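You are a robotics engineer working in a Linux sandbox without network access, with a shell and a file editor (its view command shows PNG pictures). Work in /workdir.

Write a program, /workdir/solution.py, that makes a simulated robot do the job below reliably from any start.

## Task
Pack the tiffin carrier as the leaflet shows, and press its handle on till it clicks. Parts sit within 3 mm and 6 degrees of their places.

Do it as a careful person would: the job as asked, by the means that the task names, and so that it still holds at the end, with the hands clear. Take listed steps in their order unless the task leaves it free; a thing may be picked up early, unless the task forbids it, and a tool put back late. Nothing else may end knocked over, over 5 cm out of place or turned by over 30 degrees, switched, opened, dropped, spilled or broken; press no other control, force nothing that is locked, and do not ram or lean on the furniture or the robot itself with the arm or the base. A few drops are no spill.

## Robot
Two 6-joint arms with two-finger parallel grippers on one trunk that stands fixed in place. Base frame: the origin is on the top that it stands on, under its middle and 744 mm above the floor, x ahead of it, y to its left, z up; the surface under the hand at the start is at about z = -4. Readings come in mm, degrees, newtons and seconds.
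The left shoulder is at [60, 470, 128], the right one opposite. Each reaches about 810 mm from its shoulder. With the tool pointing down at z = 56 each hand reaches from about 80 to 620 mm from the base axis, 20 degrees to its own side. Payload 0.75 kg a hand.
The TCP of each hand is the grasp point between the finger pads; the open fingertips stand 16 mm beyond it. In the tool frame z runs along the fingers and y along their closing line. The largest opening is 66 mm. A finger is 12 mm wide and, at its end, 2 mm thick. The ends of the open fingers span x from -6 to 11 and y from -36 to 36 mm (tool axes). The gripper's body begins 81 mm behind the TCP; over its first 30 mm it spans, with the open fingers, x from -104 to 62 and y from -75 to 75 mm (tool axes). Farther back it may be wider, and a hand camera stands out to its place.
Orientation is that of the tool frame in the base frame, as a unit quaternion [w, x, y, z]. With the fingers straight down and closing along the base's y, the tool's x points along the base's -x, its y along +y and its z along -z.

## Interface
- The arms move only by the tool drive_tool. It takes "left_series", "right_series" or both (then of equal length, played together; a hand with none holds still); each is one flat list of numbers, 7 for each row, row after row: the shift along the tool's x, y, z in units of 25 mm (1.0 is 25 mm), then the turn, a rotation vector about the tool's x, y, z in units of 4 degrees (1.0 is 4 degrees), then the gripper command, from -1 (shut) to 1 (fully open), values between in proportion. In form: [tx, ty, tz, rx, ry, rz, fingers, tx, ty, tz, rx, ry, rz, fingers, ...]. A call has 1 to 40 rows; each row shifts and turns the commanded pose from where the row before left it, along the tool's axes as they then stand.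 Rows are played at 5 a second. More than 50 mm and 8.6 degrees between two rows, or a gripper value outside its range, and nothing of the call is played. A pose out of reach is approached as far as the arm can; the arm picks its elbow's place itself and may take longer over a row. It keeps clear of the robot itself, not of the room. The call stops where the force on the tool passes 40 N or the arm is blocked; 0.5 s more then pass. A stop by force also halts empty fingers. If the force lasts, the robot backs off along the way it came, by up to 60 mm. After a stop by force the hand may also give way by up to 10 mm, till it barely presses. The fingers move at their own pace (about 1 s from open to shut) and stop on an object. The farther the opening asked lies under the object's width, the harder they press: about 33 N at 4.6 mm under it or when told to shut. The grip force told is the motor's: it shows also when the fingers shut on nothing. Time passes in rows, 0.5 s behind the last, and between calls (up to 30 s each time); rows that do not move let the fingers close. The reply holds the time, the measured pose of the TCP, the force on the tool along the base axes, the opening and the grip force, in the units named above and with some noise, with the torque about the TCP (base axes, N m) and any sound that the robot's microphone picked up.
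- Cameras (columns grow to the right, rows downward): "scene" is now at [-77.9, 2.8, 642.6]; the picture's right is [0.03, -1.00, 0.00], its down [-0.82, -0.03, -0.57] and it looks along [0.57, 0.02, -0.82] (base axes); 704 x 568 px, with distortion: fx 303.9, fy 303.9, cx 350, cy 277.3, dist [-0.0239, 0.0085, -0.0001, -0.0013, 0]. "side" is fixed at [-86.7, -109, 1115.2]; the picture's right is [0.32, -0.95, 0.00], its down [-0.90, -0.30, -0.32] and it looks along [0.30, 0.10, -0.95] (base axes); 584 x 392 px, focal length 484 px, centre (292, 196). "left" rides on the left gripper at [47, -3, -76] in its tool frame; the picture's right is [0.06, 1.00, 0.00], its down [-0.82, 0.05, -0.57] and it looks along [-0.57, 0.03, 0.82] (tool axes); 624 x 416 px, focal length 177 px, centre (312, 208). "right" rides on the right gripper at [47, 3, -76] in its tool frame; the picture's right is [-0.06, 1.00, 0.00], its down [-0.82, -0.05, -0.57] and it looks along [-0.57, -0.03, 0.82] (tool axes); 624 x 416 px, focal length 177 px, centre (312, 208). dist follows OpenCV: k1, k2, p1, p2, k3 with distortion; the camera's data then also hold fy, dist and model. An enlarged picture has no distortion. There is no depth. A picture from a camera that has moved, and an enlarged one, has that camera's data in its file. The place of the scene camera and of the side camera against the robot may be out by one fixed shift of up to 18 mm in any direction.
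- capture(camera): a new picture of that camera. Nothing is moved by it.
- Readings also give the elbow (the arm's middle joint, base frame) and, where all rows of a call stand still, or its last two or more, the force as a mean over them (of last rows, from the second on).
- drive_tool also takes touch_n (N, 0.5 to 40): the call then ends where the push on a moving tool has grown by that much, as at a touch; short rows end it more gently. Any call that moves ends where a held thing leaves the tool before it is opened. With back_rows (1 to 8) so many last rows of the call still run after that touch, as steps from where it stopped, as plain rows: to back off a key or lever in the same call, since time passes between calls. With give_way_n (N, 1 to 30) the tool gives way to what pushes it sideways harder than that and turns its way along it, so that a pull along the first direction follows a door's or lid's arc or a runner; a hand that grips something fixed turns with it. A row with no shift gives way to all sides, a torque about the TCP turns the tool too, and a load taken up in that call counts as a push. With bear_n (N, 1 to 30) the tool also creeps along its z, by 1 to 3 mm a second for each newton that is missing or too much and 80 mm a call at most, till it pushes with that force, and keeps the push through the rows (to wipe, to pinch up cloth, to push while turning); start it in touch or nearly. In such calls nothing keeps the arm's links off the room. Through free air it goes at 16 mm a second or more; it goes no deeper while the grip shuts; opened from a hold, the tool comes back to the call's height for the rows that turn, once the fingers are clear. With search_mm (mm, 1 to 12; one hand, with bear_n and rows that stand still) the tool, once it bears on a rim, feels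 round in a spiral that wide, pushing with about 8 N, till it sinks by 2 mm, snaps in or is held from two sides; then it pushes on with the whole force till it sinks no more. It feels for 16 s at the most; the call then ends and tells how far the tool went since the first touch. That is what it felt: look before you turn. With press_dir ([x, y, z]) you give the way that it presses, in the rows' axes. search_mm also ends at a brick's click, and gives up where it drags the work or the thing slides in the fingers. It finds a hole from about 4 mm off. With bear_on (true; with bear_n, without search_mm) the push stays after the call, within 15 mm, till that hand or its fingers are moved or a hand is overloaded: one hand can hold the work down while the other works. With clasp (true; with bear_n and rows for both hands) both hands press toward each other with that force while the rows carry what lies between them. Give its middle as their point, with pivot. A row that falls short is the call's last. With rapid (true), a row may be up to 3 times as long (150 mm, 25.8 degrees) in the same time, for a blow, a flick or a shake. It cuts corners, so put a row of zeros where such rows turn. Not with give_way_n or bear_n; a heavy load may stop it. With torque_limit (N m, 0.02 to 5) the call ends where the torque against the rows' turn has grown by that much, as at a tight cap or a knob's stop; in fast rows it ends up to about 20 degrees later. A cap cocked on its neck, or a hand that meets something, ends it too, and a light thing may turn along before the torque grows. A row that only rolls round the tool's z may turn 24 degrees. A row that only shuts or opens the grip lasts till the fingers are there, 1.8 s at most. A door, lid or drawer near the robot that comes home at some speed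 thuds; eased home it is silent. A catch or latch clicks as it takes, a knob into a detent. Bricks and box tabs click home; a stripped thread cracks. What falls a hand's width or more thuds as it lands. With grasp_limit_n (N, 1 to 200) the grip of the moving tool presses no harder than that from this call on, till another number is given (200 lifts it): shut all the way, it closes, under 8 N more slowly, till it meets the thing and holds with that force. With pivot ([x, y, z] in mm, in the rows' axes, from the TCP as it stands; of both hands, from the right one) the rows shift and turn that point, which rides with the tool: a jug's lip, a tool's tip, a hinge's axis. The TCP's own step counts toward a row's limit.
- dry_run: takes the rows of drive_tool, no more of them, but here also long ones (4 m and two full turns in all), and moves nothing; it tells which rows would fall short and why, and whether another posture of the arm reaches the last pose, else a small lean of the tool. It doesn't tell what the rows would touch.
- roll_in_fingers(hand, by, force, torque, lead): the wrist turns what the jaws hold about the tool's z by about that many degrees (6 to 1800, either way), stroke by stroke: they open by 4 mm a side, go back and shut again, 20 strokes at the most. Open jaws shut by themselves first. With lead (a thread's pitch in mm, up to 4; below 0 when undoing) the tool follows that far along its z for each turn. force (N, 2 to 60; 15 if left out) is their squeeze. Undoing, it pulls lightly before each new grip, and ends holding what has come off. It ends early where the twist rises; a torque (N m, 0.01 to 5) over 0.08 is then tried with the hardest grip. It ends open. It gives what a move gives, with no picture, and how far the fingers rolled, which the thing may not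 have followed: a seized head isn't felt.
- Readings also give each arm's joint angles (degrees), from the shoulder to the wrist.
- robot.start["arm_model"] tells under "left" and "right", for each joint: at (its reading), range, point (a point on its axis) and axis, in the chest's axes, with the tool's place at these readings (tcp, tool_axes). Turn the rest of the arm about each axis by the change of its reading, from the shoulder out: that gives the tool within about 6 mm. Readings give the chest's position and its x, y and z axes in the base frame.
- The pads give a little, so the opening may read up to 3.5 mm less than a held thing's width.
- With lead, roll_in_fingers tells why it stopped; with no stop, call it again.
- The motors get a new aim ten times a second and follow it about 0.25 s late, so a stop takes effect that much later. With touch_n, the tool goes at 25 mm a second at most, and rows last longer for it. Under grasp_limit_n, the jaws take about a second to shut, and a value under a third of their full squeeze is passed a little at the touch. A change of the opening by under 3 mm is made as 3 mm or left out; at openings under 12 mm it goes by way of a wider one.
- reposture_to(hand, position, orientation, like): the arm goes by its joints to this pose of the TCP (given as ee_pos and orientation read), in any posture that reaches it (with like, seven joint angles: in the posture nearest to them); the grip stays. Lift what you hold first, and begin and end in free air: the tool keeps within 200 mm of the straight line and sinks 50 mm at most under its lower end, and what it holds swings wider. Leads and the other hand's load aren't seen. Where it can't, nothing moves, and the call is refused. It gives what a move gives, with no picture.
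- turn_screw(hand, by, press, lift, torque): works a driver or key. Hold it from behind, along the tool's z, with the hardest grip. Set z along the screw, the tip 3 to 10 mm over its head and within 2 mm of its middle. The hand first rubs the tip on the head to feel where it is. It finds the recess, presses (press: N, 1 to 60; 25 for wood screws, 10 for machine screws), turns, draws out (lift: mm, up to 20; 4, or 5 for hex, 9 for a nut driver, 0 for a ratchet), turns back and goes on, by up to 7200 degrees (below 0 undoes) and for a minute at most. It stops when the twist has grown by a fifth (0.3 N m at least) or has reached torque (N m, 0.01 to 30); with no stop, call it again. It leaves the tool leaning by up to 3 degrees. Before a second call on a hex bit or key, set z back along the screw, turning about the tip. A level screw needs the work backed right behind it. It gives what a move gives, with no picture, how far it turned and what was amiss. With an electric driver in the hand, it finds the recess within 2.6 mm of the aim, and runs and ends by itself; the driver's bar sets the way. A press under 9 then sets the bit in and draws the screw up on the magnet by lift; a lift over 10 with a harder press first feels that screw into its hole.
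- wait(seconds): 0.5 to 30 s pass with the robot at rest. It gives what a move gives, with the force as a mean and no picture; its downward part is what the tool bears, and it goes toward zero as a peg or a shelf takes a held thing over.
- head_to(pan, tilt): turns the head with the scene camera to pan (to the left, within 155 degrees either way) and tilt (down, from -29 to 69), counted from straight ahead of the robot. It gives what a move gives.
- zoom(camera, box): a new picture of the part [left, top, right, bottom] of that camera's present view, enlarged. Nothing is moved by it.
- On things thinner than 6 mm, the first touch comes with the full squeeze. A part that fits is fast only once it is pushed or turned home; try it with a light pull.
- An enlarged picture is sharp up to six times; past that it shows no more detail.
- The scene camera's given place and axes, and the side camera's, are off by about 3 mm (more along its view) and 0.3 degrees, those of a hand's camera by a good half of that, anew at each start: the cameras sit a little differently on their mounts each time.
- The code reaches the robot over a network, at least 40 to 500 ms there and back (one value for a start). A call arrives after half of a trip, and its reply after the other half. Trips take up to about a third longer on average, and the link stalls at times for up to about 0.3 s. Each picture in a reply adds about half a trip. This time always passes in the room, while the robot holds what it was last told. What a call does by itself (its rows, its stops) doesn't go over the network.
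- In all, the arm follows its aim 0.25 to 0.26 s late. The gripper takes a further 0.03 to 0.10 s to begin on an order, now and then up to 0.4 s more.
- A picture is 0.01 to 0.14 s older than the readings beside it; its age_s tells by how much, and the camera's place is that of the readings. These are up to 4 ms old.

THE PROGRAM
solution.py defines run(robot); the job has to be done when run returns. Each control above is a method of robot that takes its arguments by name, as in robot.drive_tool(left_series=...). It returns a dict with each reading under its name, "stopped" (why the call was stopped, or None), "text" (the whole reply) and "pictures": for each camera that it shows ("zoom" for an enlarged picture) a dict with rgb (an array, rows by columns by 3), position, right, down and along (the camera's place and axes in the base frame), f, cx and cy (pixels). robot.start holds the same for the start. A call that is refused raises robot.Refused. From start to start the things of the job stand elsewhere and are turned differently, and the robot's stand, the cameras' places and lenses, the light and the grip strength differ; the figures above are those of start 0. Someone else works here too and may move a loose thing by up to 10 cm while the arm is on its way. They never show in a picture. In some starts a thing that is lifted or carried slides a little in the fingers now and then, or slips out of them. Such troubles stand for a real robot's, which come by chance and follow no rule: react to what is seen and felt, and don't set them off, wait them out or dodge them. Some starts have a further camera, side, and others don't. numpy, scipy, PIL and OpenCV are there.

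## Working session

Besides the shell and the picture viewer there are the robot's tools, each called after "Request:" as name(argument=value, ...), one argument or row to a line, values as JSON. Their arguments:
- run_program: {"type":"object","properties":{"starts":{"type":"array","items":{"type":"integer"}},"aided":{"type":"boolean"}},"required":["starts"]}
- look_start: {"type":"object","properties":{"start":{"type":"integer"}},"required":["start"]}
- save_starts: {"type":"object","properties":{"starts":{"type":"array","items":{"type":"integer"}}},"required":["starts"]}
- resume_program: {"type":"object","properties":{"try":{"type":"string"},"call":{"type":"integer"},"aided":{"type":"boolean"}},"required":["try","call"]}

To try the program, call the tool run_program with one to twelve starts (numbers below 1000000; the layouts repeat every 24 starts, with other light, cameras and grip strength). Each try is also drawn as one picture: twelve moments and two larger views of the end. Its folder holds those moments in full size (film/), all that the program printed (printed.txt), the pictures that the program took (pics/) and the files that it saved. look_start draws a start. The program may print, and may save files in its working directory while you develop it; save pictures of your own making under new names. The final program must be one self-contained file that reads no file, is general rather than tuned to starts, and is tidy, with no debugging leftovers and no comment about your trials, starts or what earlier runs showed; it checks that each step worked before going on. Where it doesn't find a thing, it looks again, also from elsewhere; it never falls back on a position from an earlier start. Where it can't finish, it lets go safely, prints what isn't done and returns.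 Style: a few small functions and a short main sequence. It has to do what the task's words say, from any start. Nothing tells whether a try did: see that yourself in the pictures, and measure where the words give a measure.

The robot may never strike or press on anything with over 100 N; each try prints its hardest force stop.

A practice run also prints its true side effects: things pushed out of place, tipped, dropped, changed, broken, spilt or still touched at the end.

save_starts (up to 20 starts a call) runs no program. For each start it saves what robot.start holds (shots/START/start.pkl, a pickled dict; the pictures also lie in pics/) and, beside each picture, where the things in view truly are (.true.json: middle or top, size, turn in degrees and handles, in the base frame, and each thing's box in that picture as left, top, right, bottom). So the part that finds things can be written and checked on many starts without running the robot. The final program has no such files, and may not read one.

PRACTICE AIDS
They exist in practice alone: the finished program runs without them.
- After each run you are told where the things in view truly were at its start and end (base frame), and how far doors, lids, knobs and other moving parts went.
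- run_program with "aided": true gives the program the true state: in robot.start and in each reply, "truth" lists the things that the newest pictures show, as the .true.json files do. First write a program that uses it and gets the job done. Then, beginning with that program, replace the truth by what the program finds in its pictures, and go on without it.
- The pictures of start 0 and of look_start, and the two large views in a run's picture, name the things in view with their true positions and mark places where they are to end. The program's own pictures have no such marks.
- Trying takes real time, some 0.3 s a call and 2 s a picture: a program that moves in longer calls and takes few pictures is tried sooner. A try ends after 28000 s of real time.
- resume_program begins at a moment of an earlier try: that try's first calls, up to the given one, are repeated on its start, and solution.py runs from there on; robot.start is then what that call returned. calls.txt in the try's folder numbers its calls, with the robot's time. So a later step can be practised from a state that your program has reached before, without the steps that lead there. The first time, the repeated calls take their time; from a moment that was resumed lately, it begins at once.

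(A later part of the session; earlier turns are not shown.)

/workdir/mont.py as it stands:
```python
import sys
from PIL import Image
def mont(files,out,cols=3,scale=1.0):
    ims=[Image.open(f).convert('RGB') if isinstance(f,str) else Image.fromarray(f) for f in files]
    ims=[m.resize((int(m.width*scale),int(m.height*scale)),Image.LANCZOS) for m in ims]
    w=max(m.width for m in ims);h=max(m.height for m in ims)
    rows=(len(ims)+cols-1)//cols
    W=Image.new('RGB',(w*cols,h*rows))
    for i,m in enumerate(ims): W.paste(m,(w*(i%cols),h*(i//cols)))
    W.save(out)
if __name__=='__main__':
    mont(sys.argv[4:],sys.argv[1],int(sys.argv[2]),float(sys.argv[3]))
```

View /workdir/pics/m.png

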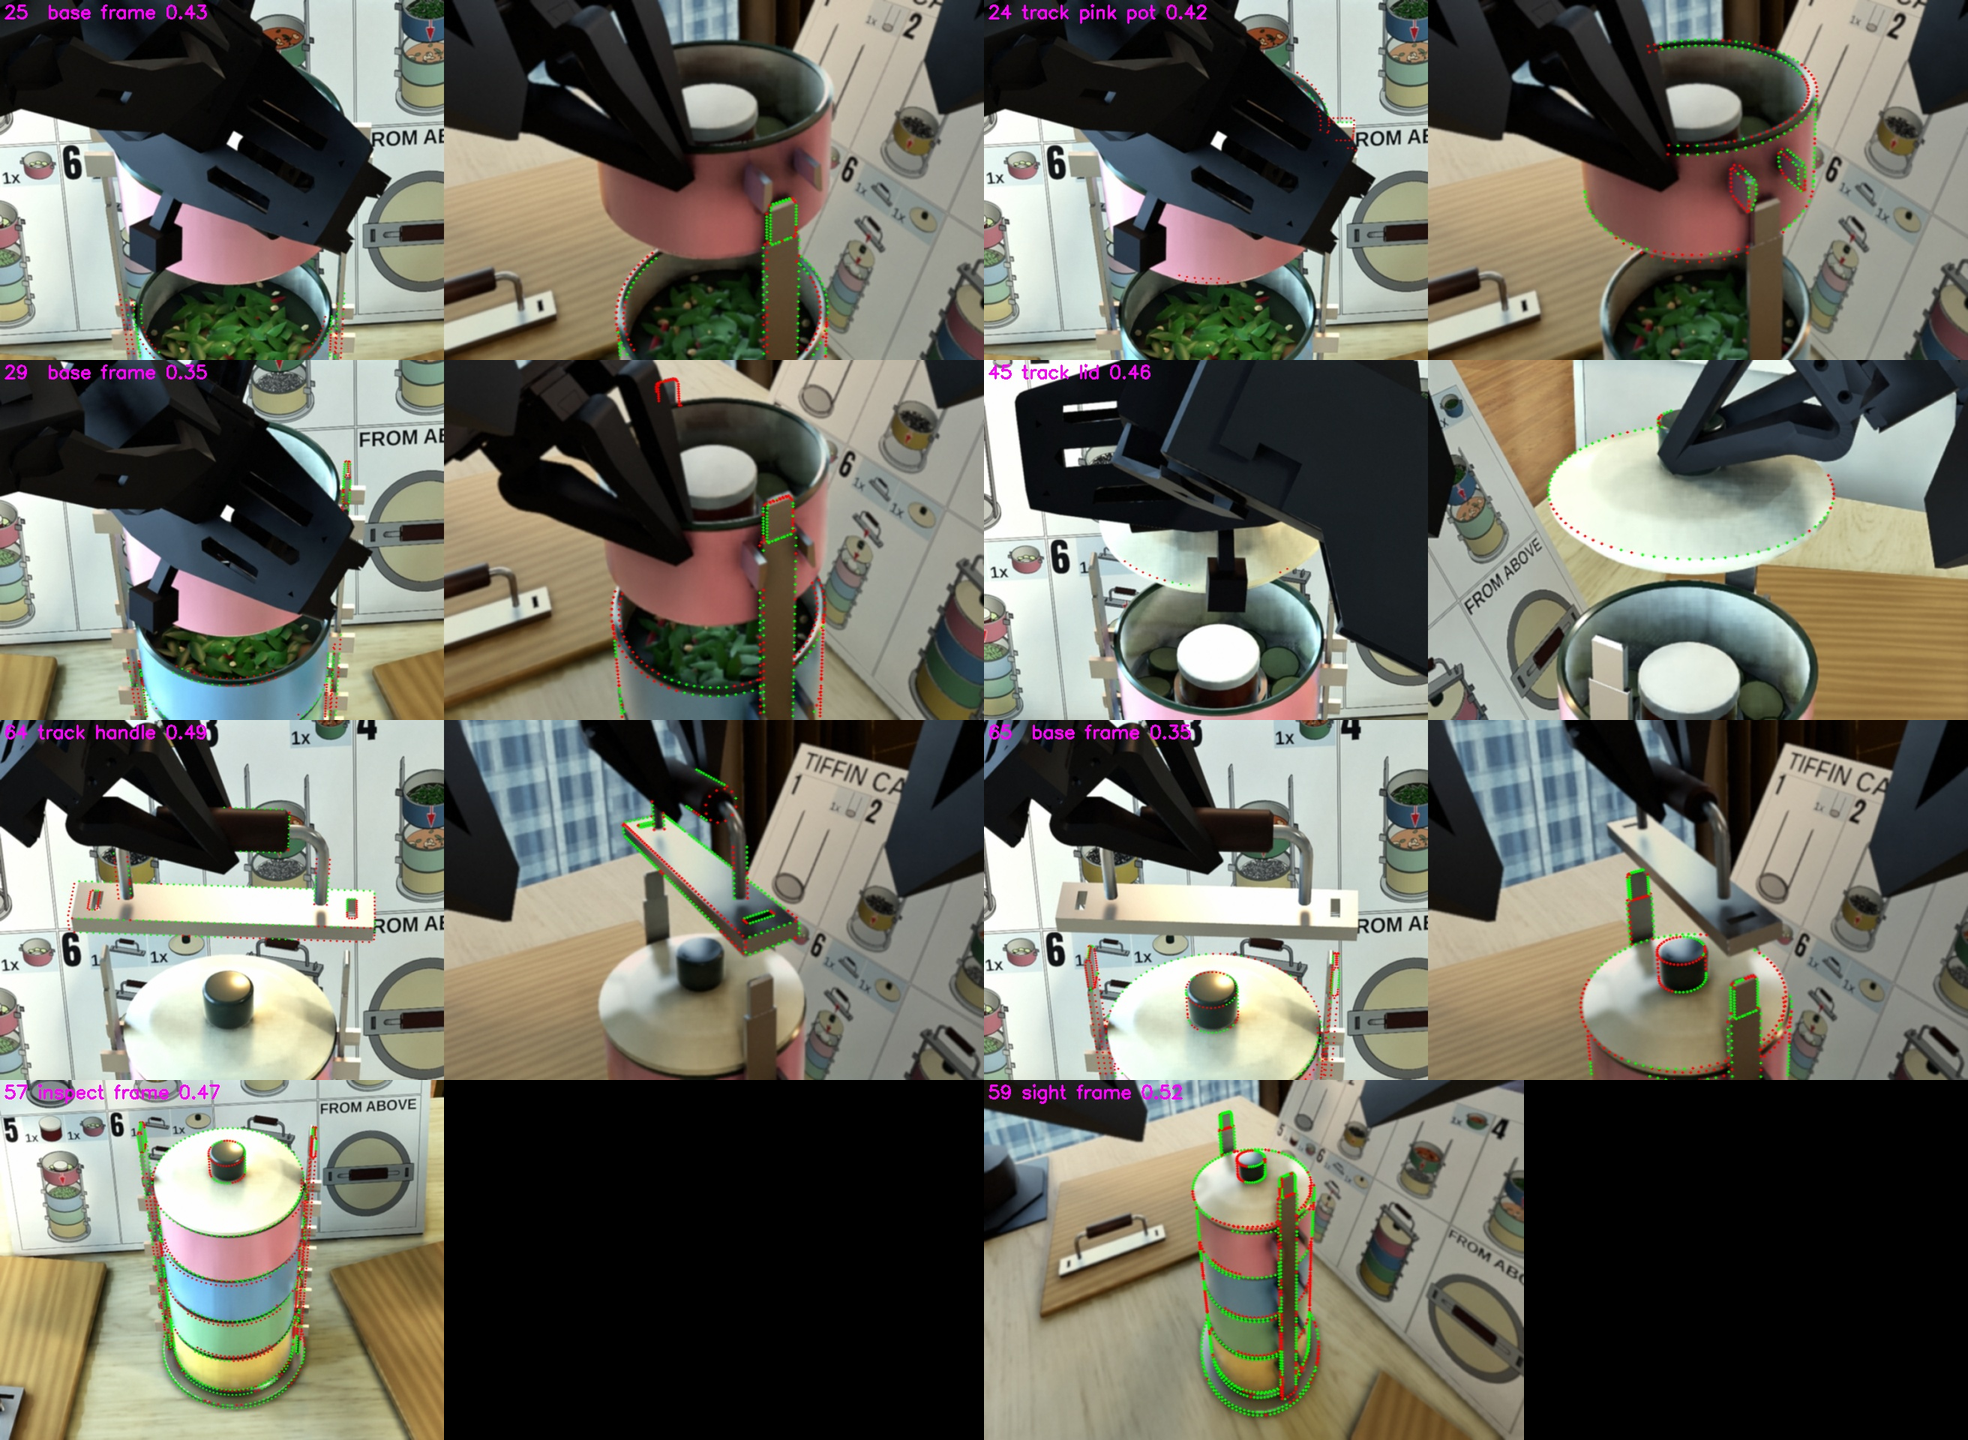

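```bash
cd /workdir; cat dev.py; sed -n 1,60p calib.py; cd runs/014_start1;  python3 - <<'E'
import cv2,numpy as np
ims=[cv2.imread(f'ov_{n:03d}.jpg') for n in (41,42,47,49,22,55)]
ims=[i[:,-720:] for i in ims]
cv2.imwrite('/workdir/pics/m.png',cv2.resize(np.vstack([np.hstack(ims[:2]),np.hstack(ims[2:4]),np.hstack(ims[4:])]),None,fx=1.1,fy=1.1))
E
```

```text
import json,glob,pickle,os,cv2,numpy as np
from PIL import Image
from mont import mont
np.set_printoptions(precision=2,suppress=True,linewidth=200)
def load(f):
    f=f.replace('.png','').replace('.json','')
    c=json.load(open(f+'.json'))
    for k in ('position','right','down','along','dist'):
        if k in c: c[k]=np.array(c[k],float)
    c['rgb']=np.array(Image.open(f+'.png').convert('RGB')); return c
def proj(c,P):
    d=np.asarray(P,float)-c['position']; z=d@c['along']
    return np.stack([c['cx']+c['f']*(d@c['right'])/z,c['cy']+c['f']*(d@c['down'])/z],-1)
import sys; sys.path.insert(0,'/workdir/src')
def overlay(fit,k=0,up=2,crop=True,bright=1.0):
    o=fit.outlines[k]; v=o.view
    from geo import apply
    px=v.pixels(apply(fit.pose,o.local))+o.aside[:,None]*o.normal
    im=cv2.resize((255*(np.clip(v.rgb,0,255)/255)**bright).astype(np.uint8),None,fx=up,fy=up,interpolation=cv2.INTER_CUBIC)
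    for p,s in zip(px,o.sure):
        q=((p+0.5)*up-0.5)*16
        cv2.circle(im,(int(q[0]),int(q[1])),18,(0,255,0) if s>0.4 else (255,0,0),-1,cv2.LINE_AA,4)
    if crop:
        a=np.maximum(0,px.min(0)*up-25).astype(int); b=(px.max(0)*up+25).astype(int); im=im[a[1]:b[1],a[0]:b[0]]
    return np.ascontiguousarray(im)
def tile(ims,out,cols,h=500):
    ims=[cv2.resize(m,None,fx=min(h/m.shape[0],1.25*h/m.shape[1]),fy=min(h/m.shape[0],1.25*h/m.shape[1]),interpolation=cv2.INTER_AREA) for m in ims]
    mont(ims,out,cols)
def plot(series,title='',w=400,h=300):
    im=np.full((h,w,3),255,np.uint8); A=np.vstack([np.c_[x,y] for x,y in series]); lo,hi=A.min(0),A.max(0)+1e-9
    f=lambda p:((p-lo)/(hi-lo)*[w-50,-(h-40)]+[45,h-20]).astype(np.int32)
    for k in range(5):
        v=lo+(hi-lo)*k/4; p=f(v); cv2.line(im,(45,p[1]),(w,p[1]),(220,220,220)); cv2.putText(im,'%.2f'%v[1],(0,p[1]+4),0,.4,(0,0,0)); cv2.putText(im,'%.1f'%v[0],(p[0]-20,h-4),0,.4,(0,0,0))
    for (x,y),c in zip(series,[(200,0,0),(0,0,220),(0,150,0),(0,0,0),(200,120,0),(160,0,160)]):
        P=f(np.c_[x,y]); cv2.polylines(im,[P],False,c,1,cv2.LINE_AA)
        for p in P: cv2.circle(im,tuple(int(v) for v in p),1,c,-1)
    cv2.putText(im,title,(60,14),0,.5,(0,0,0)); return im
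from dev import *
from vis import *
from scipy.spatial import cKDTree
S=(-1,1)
def pot(R,a,b,p,W,zb,yi,yo,z0,z1,zc,yc,x1):
    return [Bead(R,a,b,p),Drum(W,(zb,-2*b),rims=(0,))]+[Hull([(sx*x,sy*y,z) for x in (54.6,x1) for y,z in ((yi,z1),(yo,z1),(yo,z0),(yc,z0),(yi,zc))],2.2) for sx in S for sy in S]
def frame(R,h,ro,ri,hr,xi,xo,w,zs,wt,H):
    return [Drum(R,(0,h),count=100),Drum(ro,(h,hr),count=100),Drum(ri,(h,hr),rims=(1,),count=100)]+[block((s*xi,s*xo),(-w,w),(h,zs),4) for s in S]+[block((s*xi,s*xo),(-wt,wt),(zs,H),2) for s in S]
def handle(L,w,h,si,so,sw,gr,gl,gz,lx,lr):
    return [block((-L,L),(-w,w),(0,h)),Drum(gr,(-gl,gl),shift(z=gz)@turn(90*Y),count=60,rims=())]+[block((s*si,s*so),(-sw,sw),(h-.5,h),1.5) for s in S]+[Drum(lr,(h,36),shift(s*lx),rims=(),count=40) for s in S]+[Drum(gr-1,(-gl-1.5,gl+1.5),shift(z=gz)@turn(90*Y),count=12)]
def lid(R,z0,z1,kr,k0,k1):
    return [Drum(R,(z0,z1),count=90),Drum(kr,(k0,k1),count=40)]
def cup(R,z0,H,r):
    return [Drum(R,(z0,H)),Drum(r,(0,z0),rims=(0,))]
def well(ro,ri,z1,z0):
    return [Drum(ro,(z0,z1),rims=(1,)),Drum(ri,(z0,z1),rims=(1,))]
M={'pot':(pot,dict(R=53.7,a=1.8,b=1.2,p=1.5,W=55,zb=-50,yi=9.5,yo=12.5,z0=-22,z1=-9.5,zc=-17,yc=12,x1=68),['x1','p','yc'],28.5),
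 'frame':(frame,dict(R=65.73,h=5,ro=55,ri=52,hr=11.3,xi=58,xo=61,w=7.7,zs=238,wt=6,H=259),['R'],-130.5),
 'handle':(handle,dict(L=70,w=13,h=8,si=57,so=61.5,sw=6,gr=9,gl=26,gz=48,lx=42,lr=2.8),['L'],-28.5),
 'lid':(lid,dict(R=55,z0=7.5,z1=9.8,kr=12.8,k0=17,k1=35.5),['R','k1'],-18),
 'cup':(cup,dict(R=22,z0=28,H=33.6,r=21),['R'],-17)}
def data(kind):
    D=[]; dz=M[kind][3]
    def pose(t): return shift(*t['centre'])@turn(t['yaw']*Z)@shift(z=dz)
    T={t['name']:t for t in json.load(open('runs/008_start1/truth.json'))}; idx=pickle.load(open('runs/008_start1/log.pkl','rb'))[0]
    for (n,side,P,q),f in zip(idx,sorted(glob.glob('runs/008_start1/pics/*zoom.png'))):
        if kind in n: D.append(([View(load(f))],pose(T[n]),(side,P,q)))
    names=['tiffin frame','yellow tiffin pot','green tiffin pot','blue tiffin pot','pink tiffin pot','chilli sauce cup','tiffin lid','carrying handle']
    for s in ((0,7,14,18) if kind=='pot' else (0,5,7,14,15,18,30,11)):
        T={t['name']:t for t in json.load(open(f'runs/007_start{s}/truth.json'))}; fs=sorted(glob.glob(f'runs/007_start{s}/pics/*zoom.png'))
        for n,f in zip(names,fs[2:]):
            if kind in n: D.append(([View(load(g)) for g in ([f]+fs[10:12] if kind=='frame' else [f])],pose(T[n]),s))
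    return D
def solve(kind):
    fn,p,fixed,_=M[kind]; p=dict(p); D=data(kind); poses=[]; sh=fn(**p)
    for vs,g,tag in D:
        ray=unit(g[:3,3]-vs[0].eye); e1=unit(np.cross(ray,vs[0].pose[:3,0])); e2=np.cross(ray,e1)
        fs=[Fit(sh,g,vs[:1],[12,12,12,4,4,4],reach=6,start=[*g[:3,:3].T@(a*e1+b*e2),0,0,0]) for a in(-20,-10,0,10,20) for b in(-12,0,12)]
        f=max(fs,key=lambda f:f.support()); poses.append(Fit(sh,f.pose,vs,[12,12,12,4,4,4],reach=4).pose)
    keys=[k for k in p if k not in fixed]
    for blur in (1.5,1.5,1,1,.7,.7,.5,.5,.35,.35,.25,.25,.25,.25):
        sh=fn(**p); alt=[fn(**{**p,k:p[k]+1e-3}) for k in keys]; A=np.eye(len(keys))*1.; B=np.zeros(len(keys)); keep=[]
        for i,(vs,g,tag) in enumerate(D):
            H=np.diag([.01]*6+[0]*len(keys)); b=np.zeros(len(H))
            for v in vs:
                o=Outline(v,sh,poses[i],(),3*blur); gap,w=o.pull(poses[i],blur)
                J=[o.moved(poses[i]@nudge(e))/.01 for e in .01*np.eye(6)]
                def rows(shs):
                    R=[]
                    for s in shs:
                        e=s.edges(apply(inv(poses[i]@s.pose),v.eye)); R.append(np.c_[apply(s.pose,e[:,:3]),e[:,6]])
                    return np.vstack(R)
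                r0=rows(sh)[o.seen]
                for a in alt:
                    r=rows(a); d,j=cKDTree(r).query(r0); r=r[j]
                    J.append((d<.02)*(np.sum((v.pixels(apply(poses[i],r[:,:3]))-o.origin)*o.normal,1)+(r[:,3]-r0[:,3])*o.scale)/1e-3)
                J=np.array(J); H+=(J*w)@J.T; b+=(J*w)@gap
            Hi=inv(H[:6,:6]); A+=H[6:,6:]-H[6:,:6]@Hi@H[:6,6:]; B+=b[6:]-H[6:,:6]@Hi@b[:6]; keep.append((Hi,H,b))
        d=np.linalg.solve(A,B); d[[k in ('a','b') and blur>.6 for k in keys]]=0
        for k,x in zip(keys,d): p[k]+=x
```

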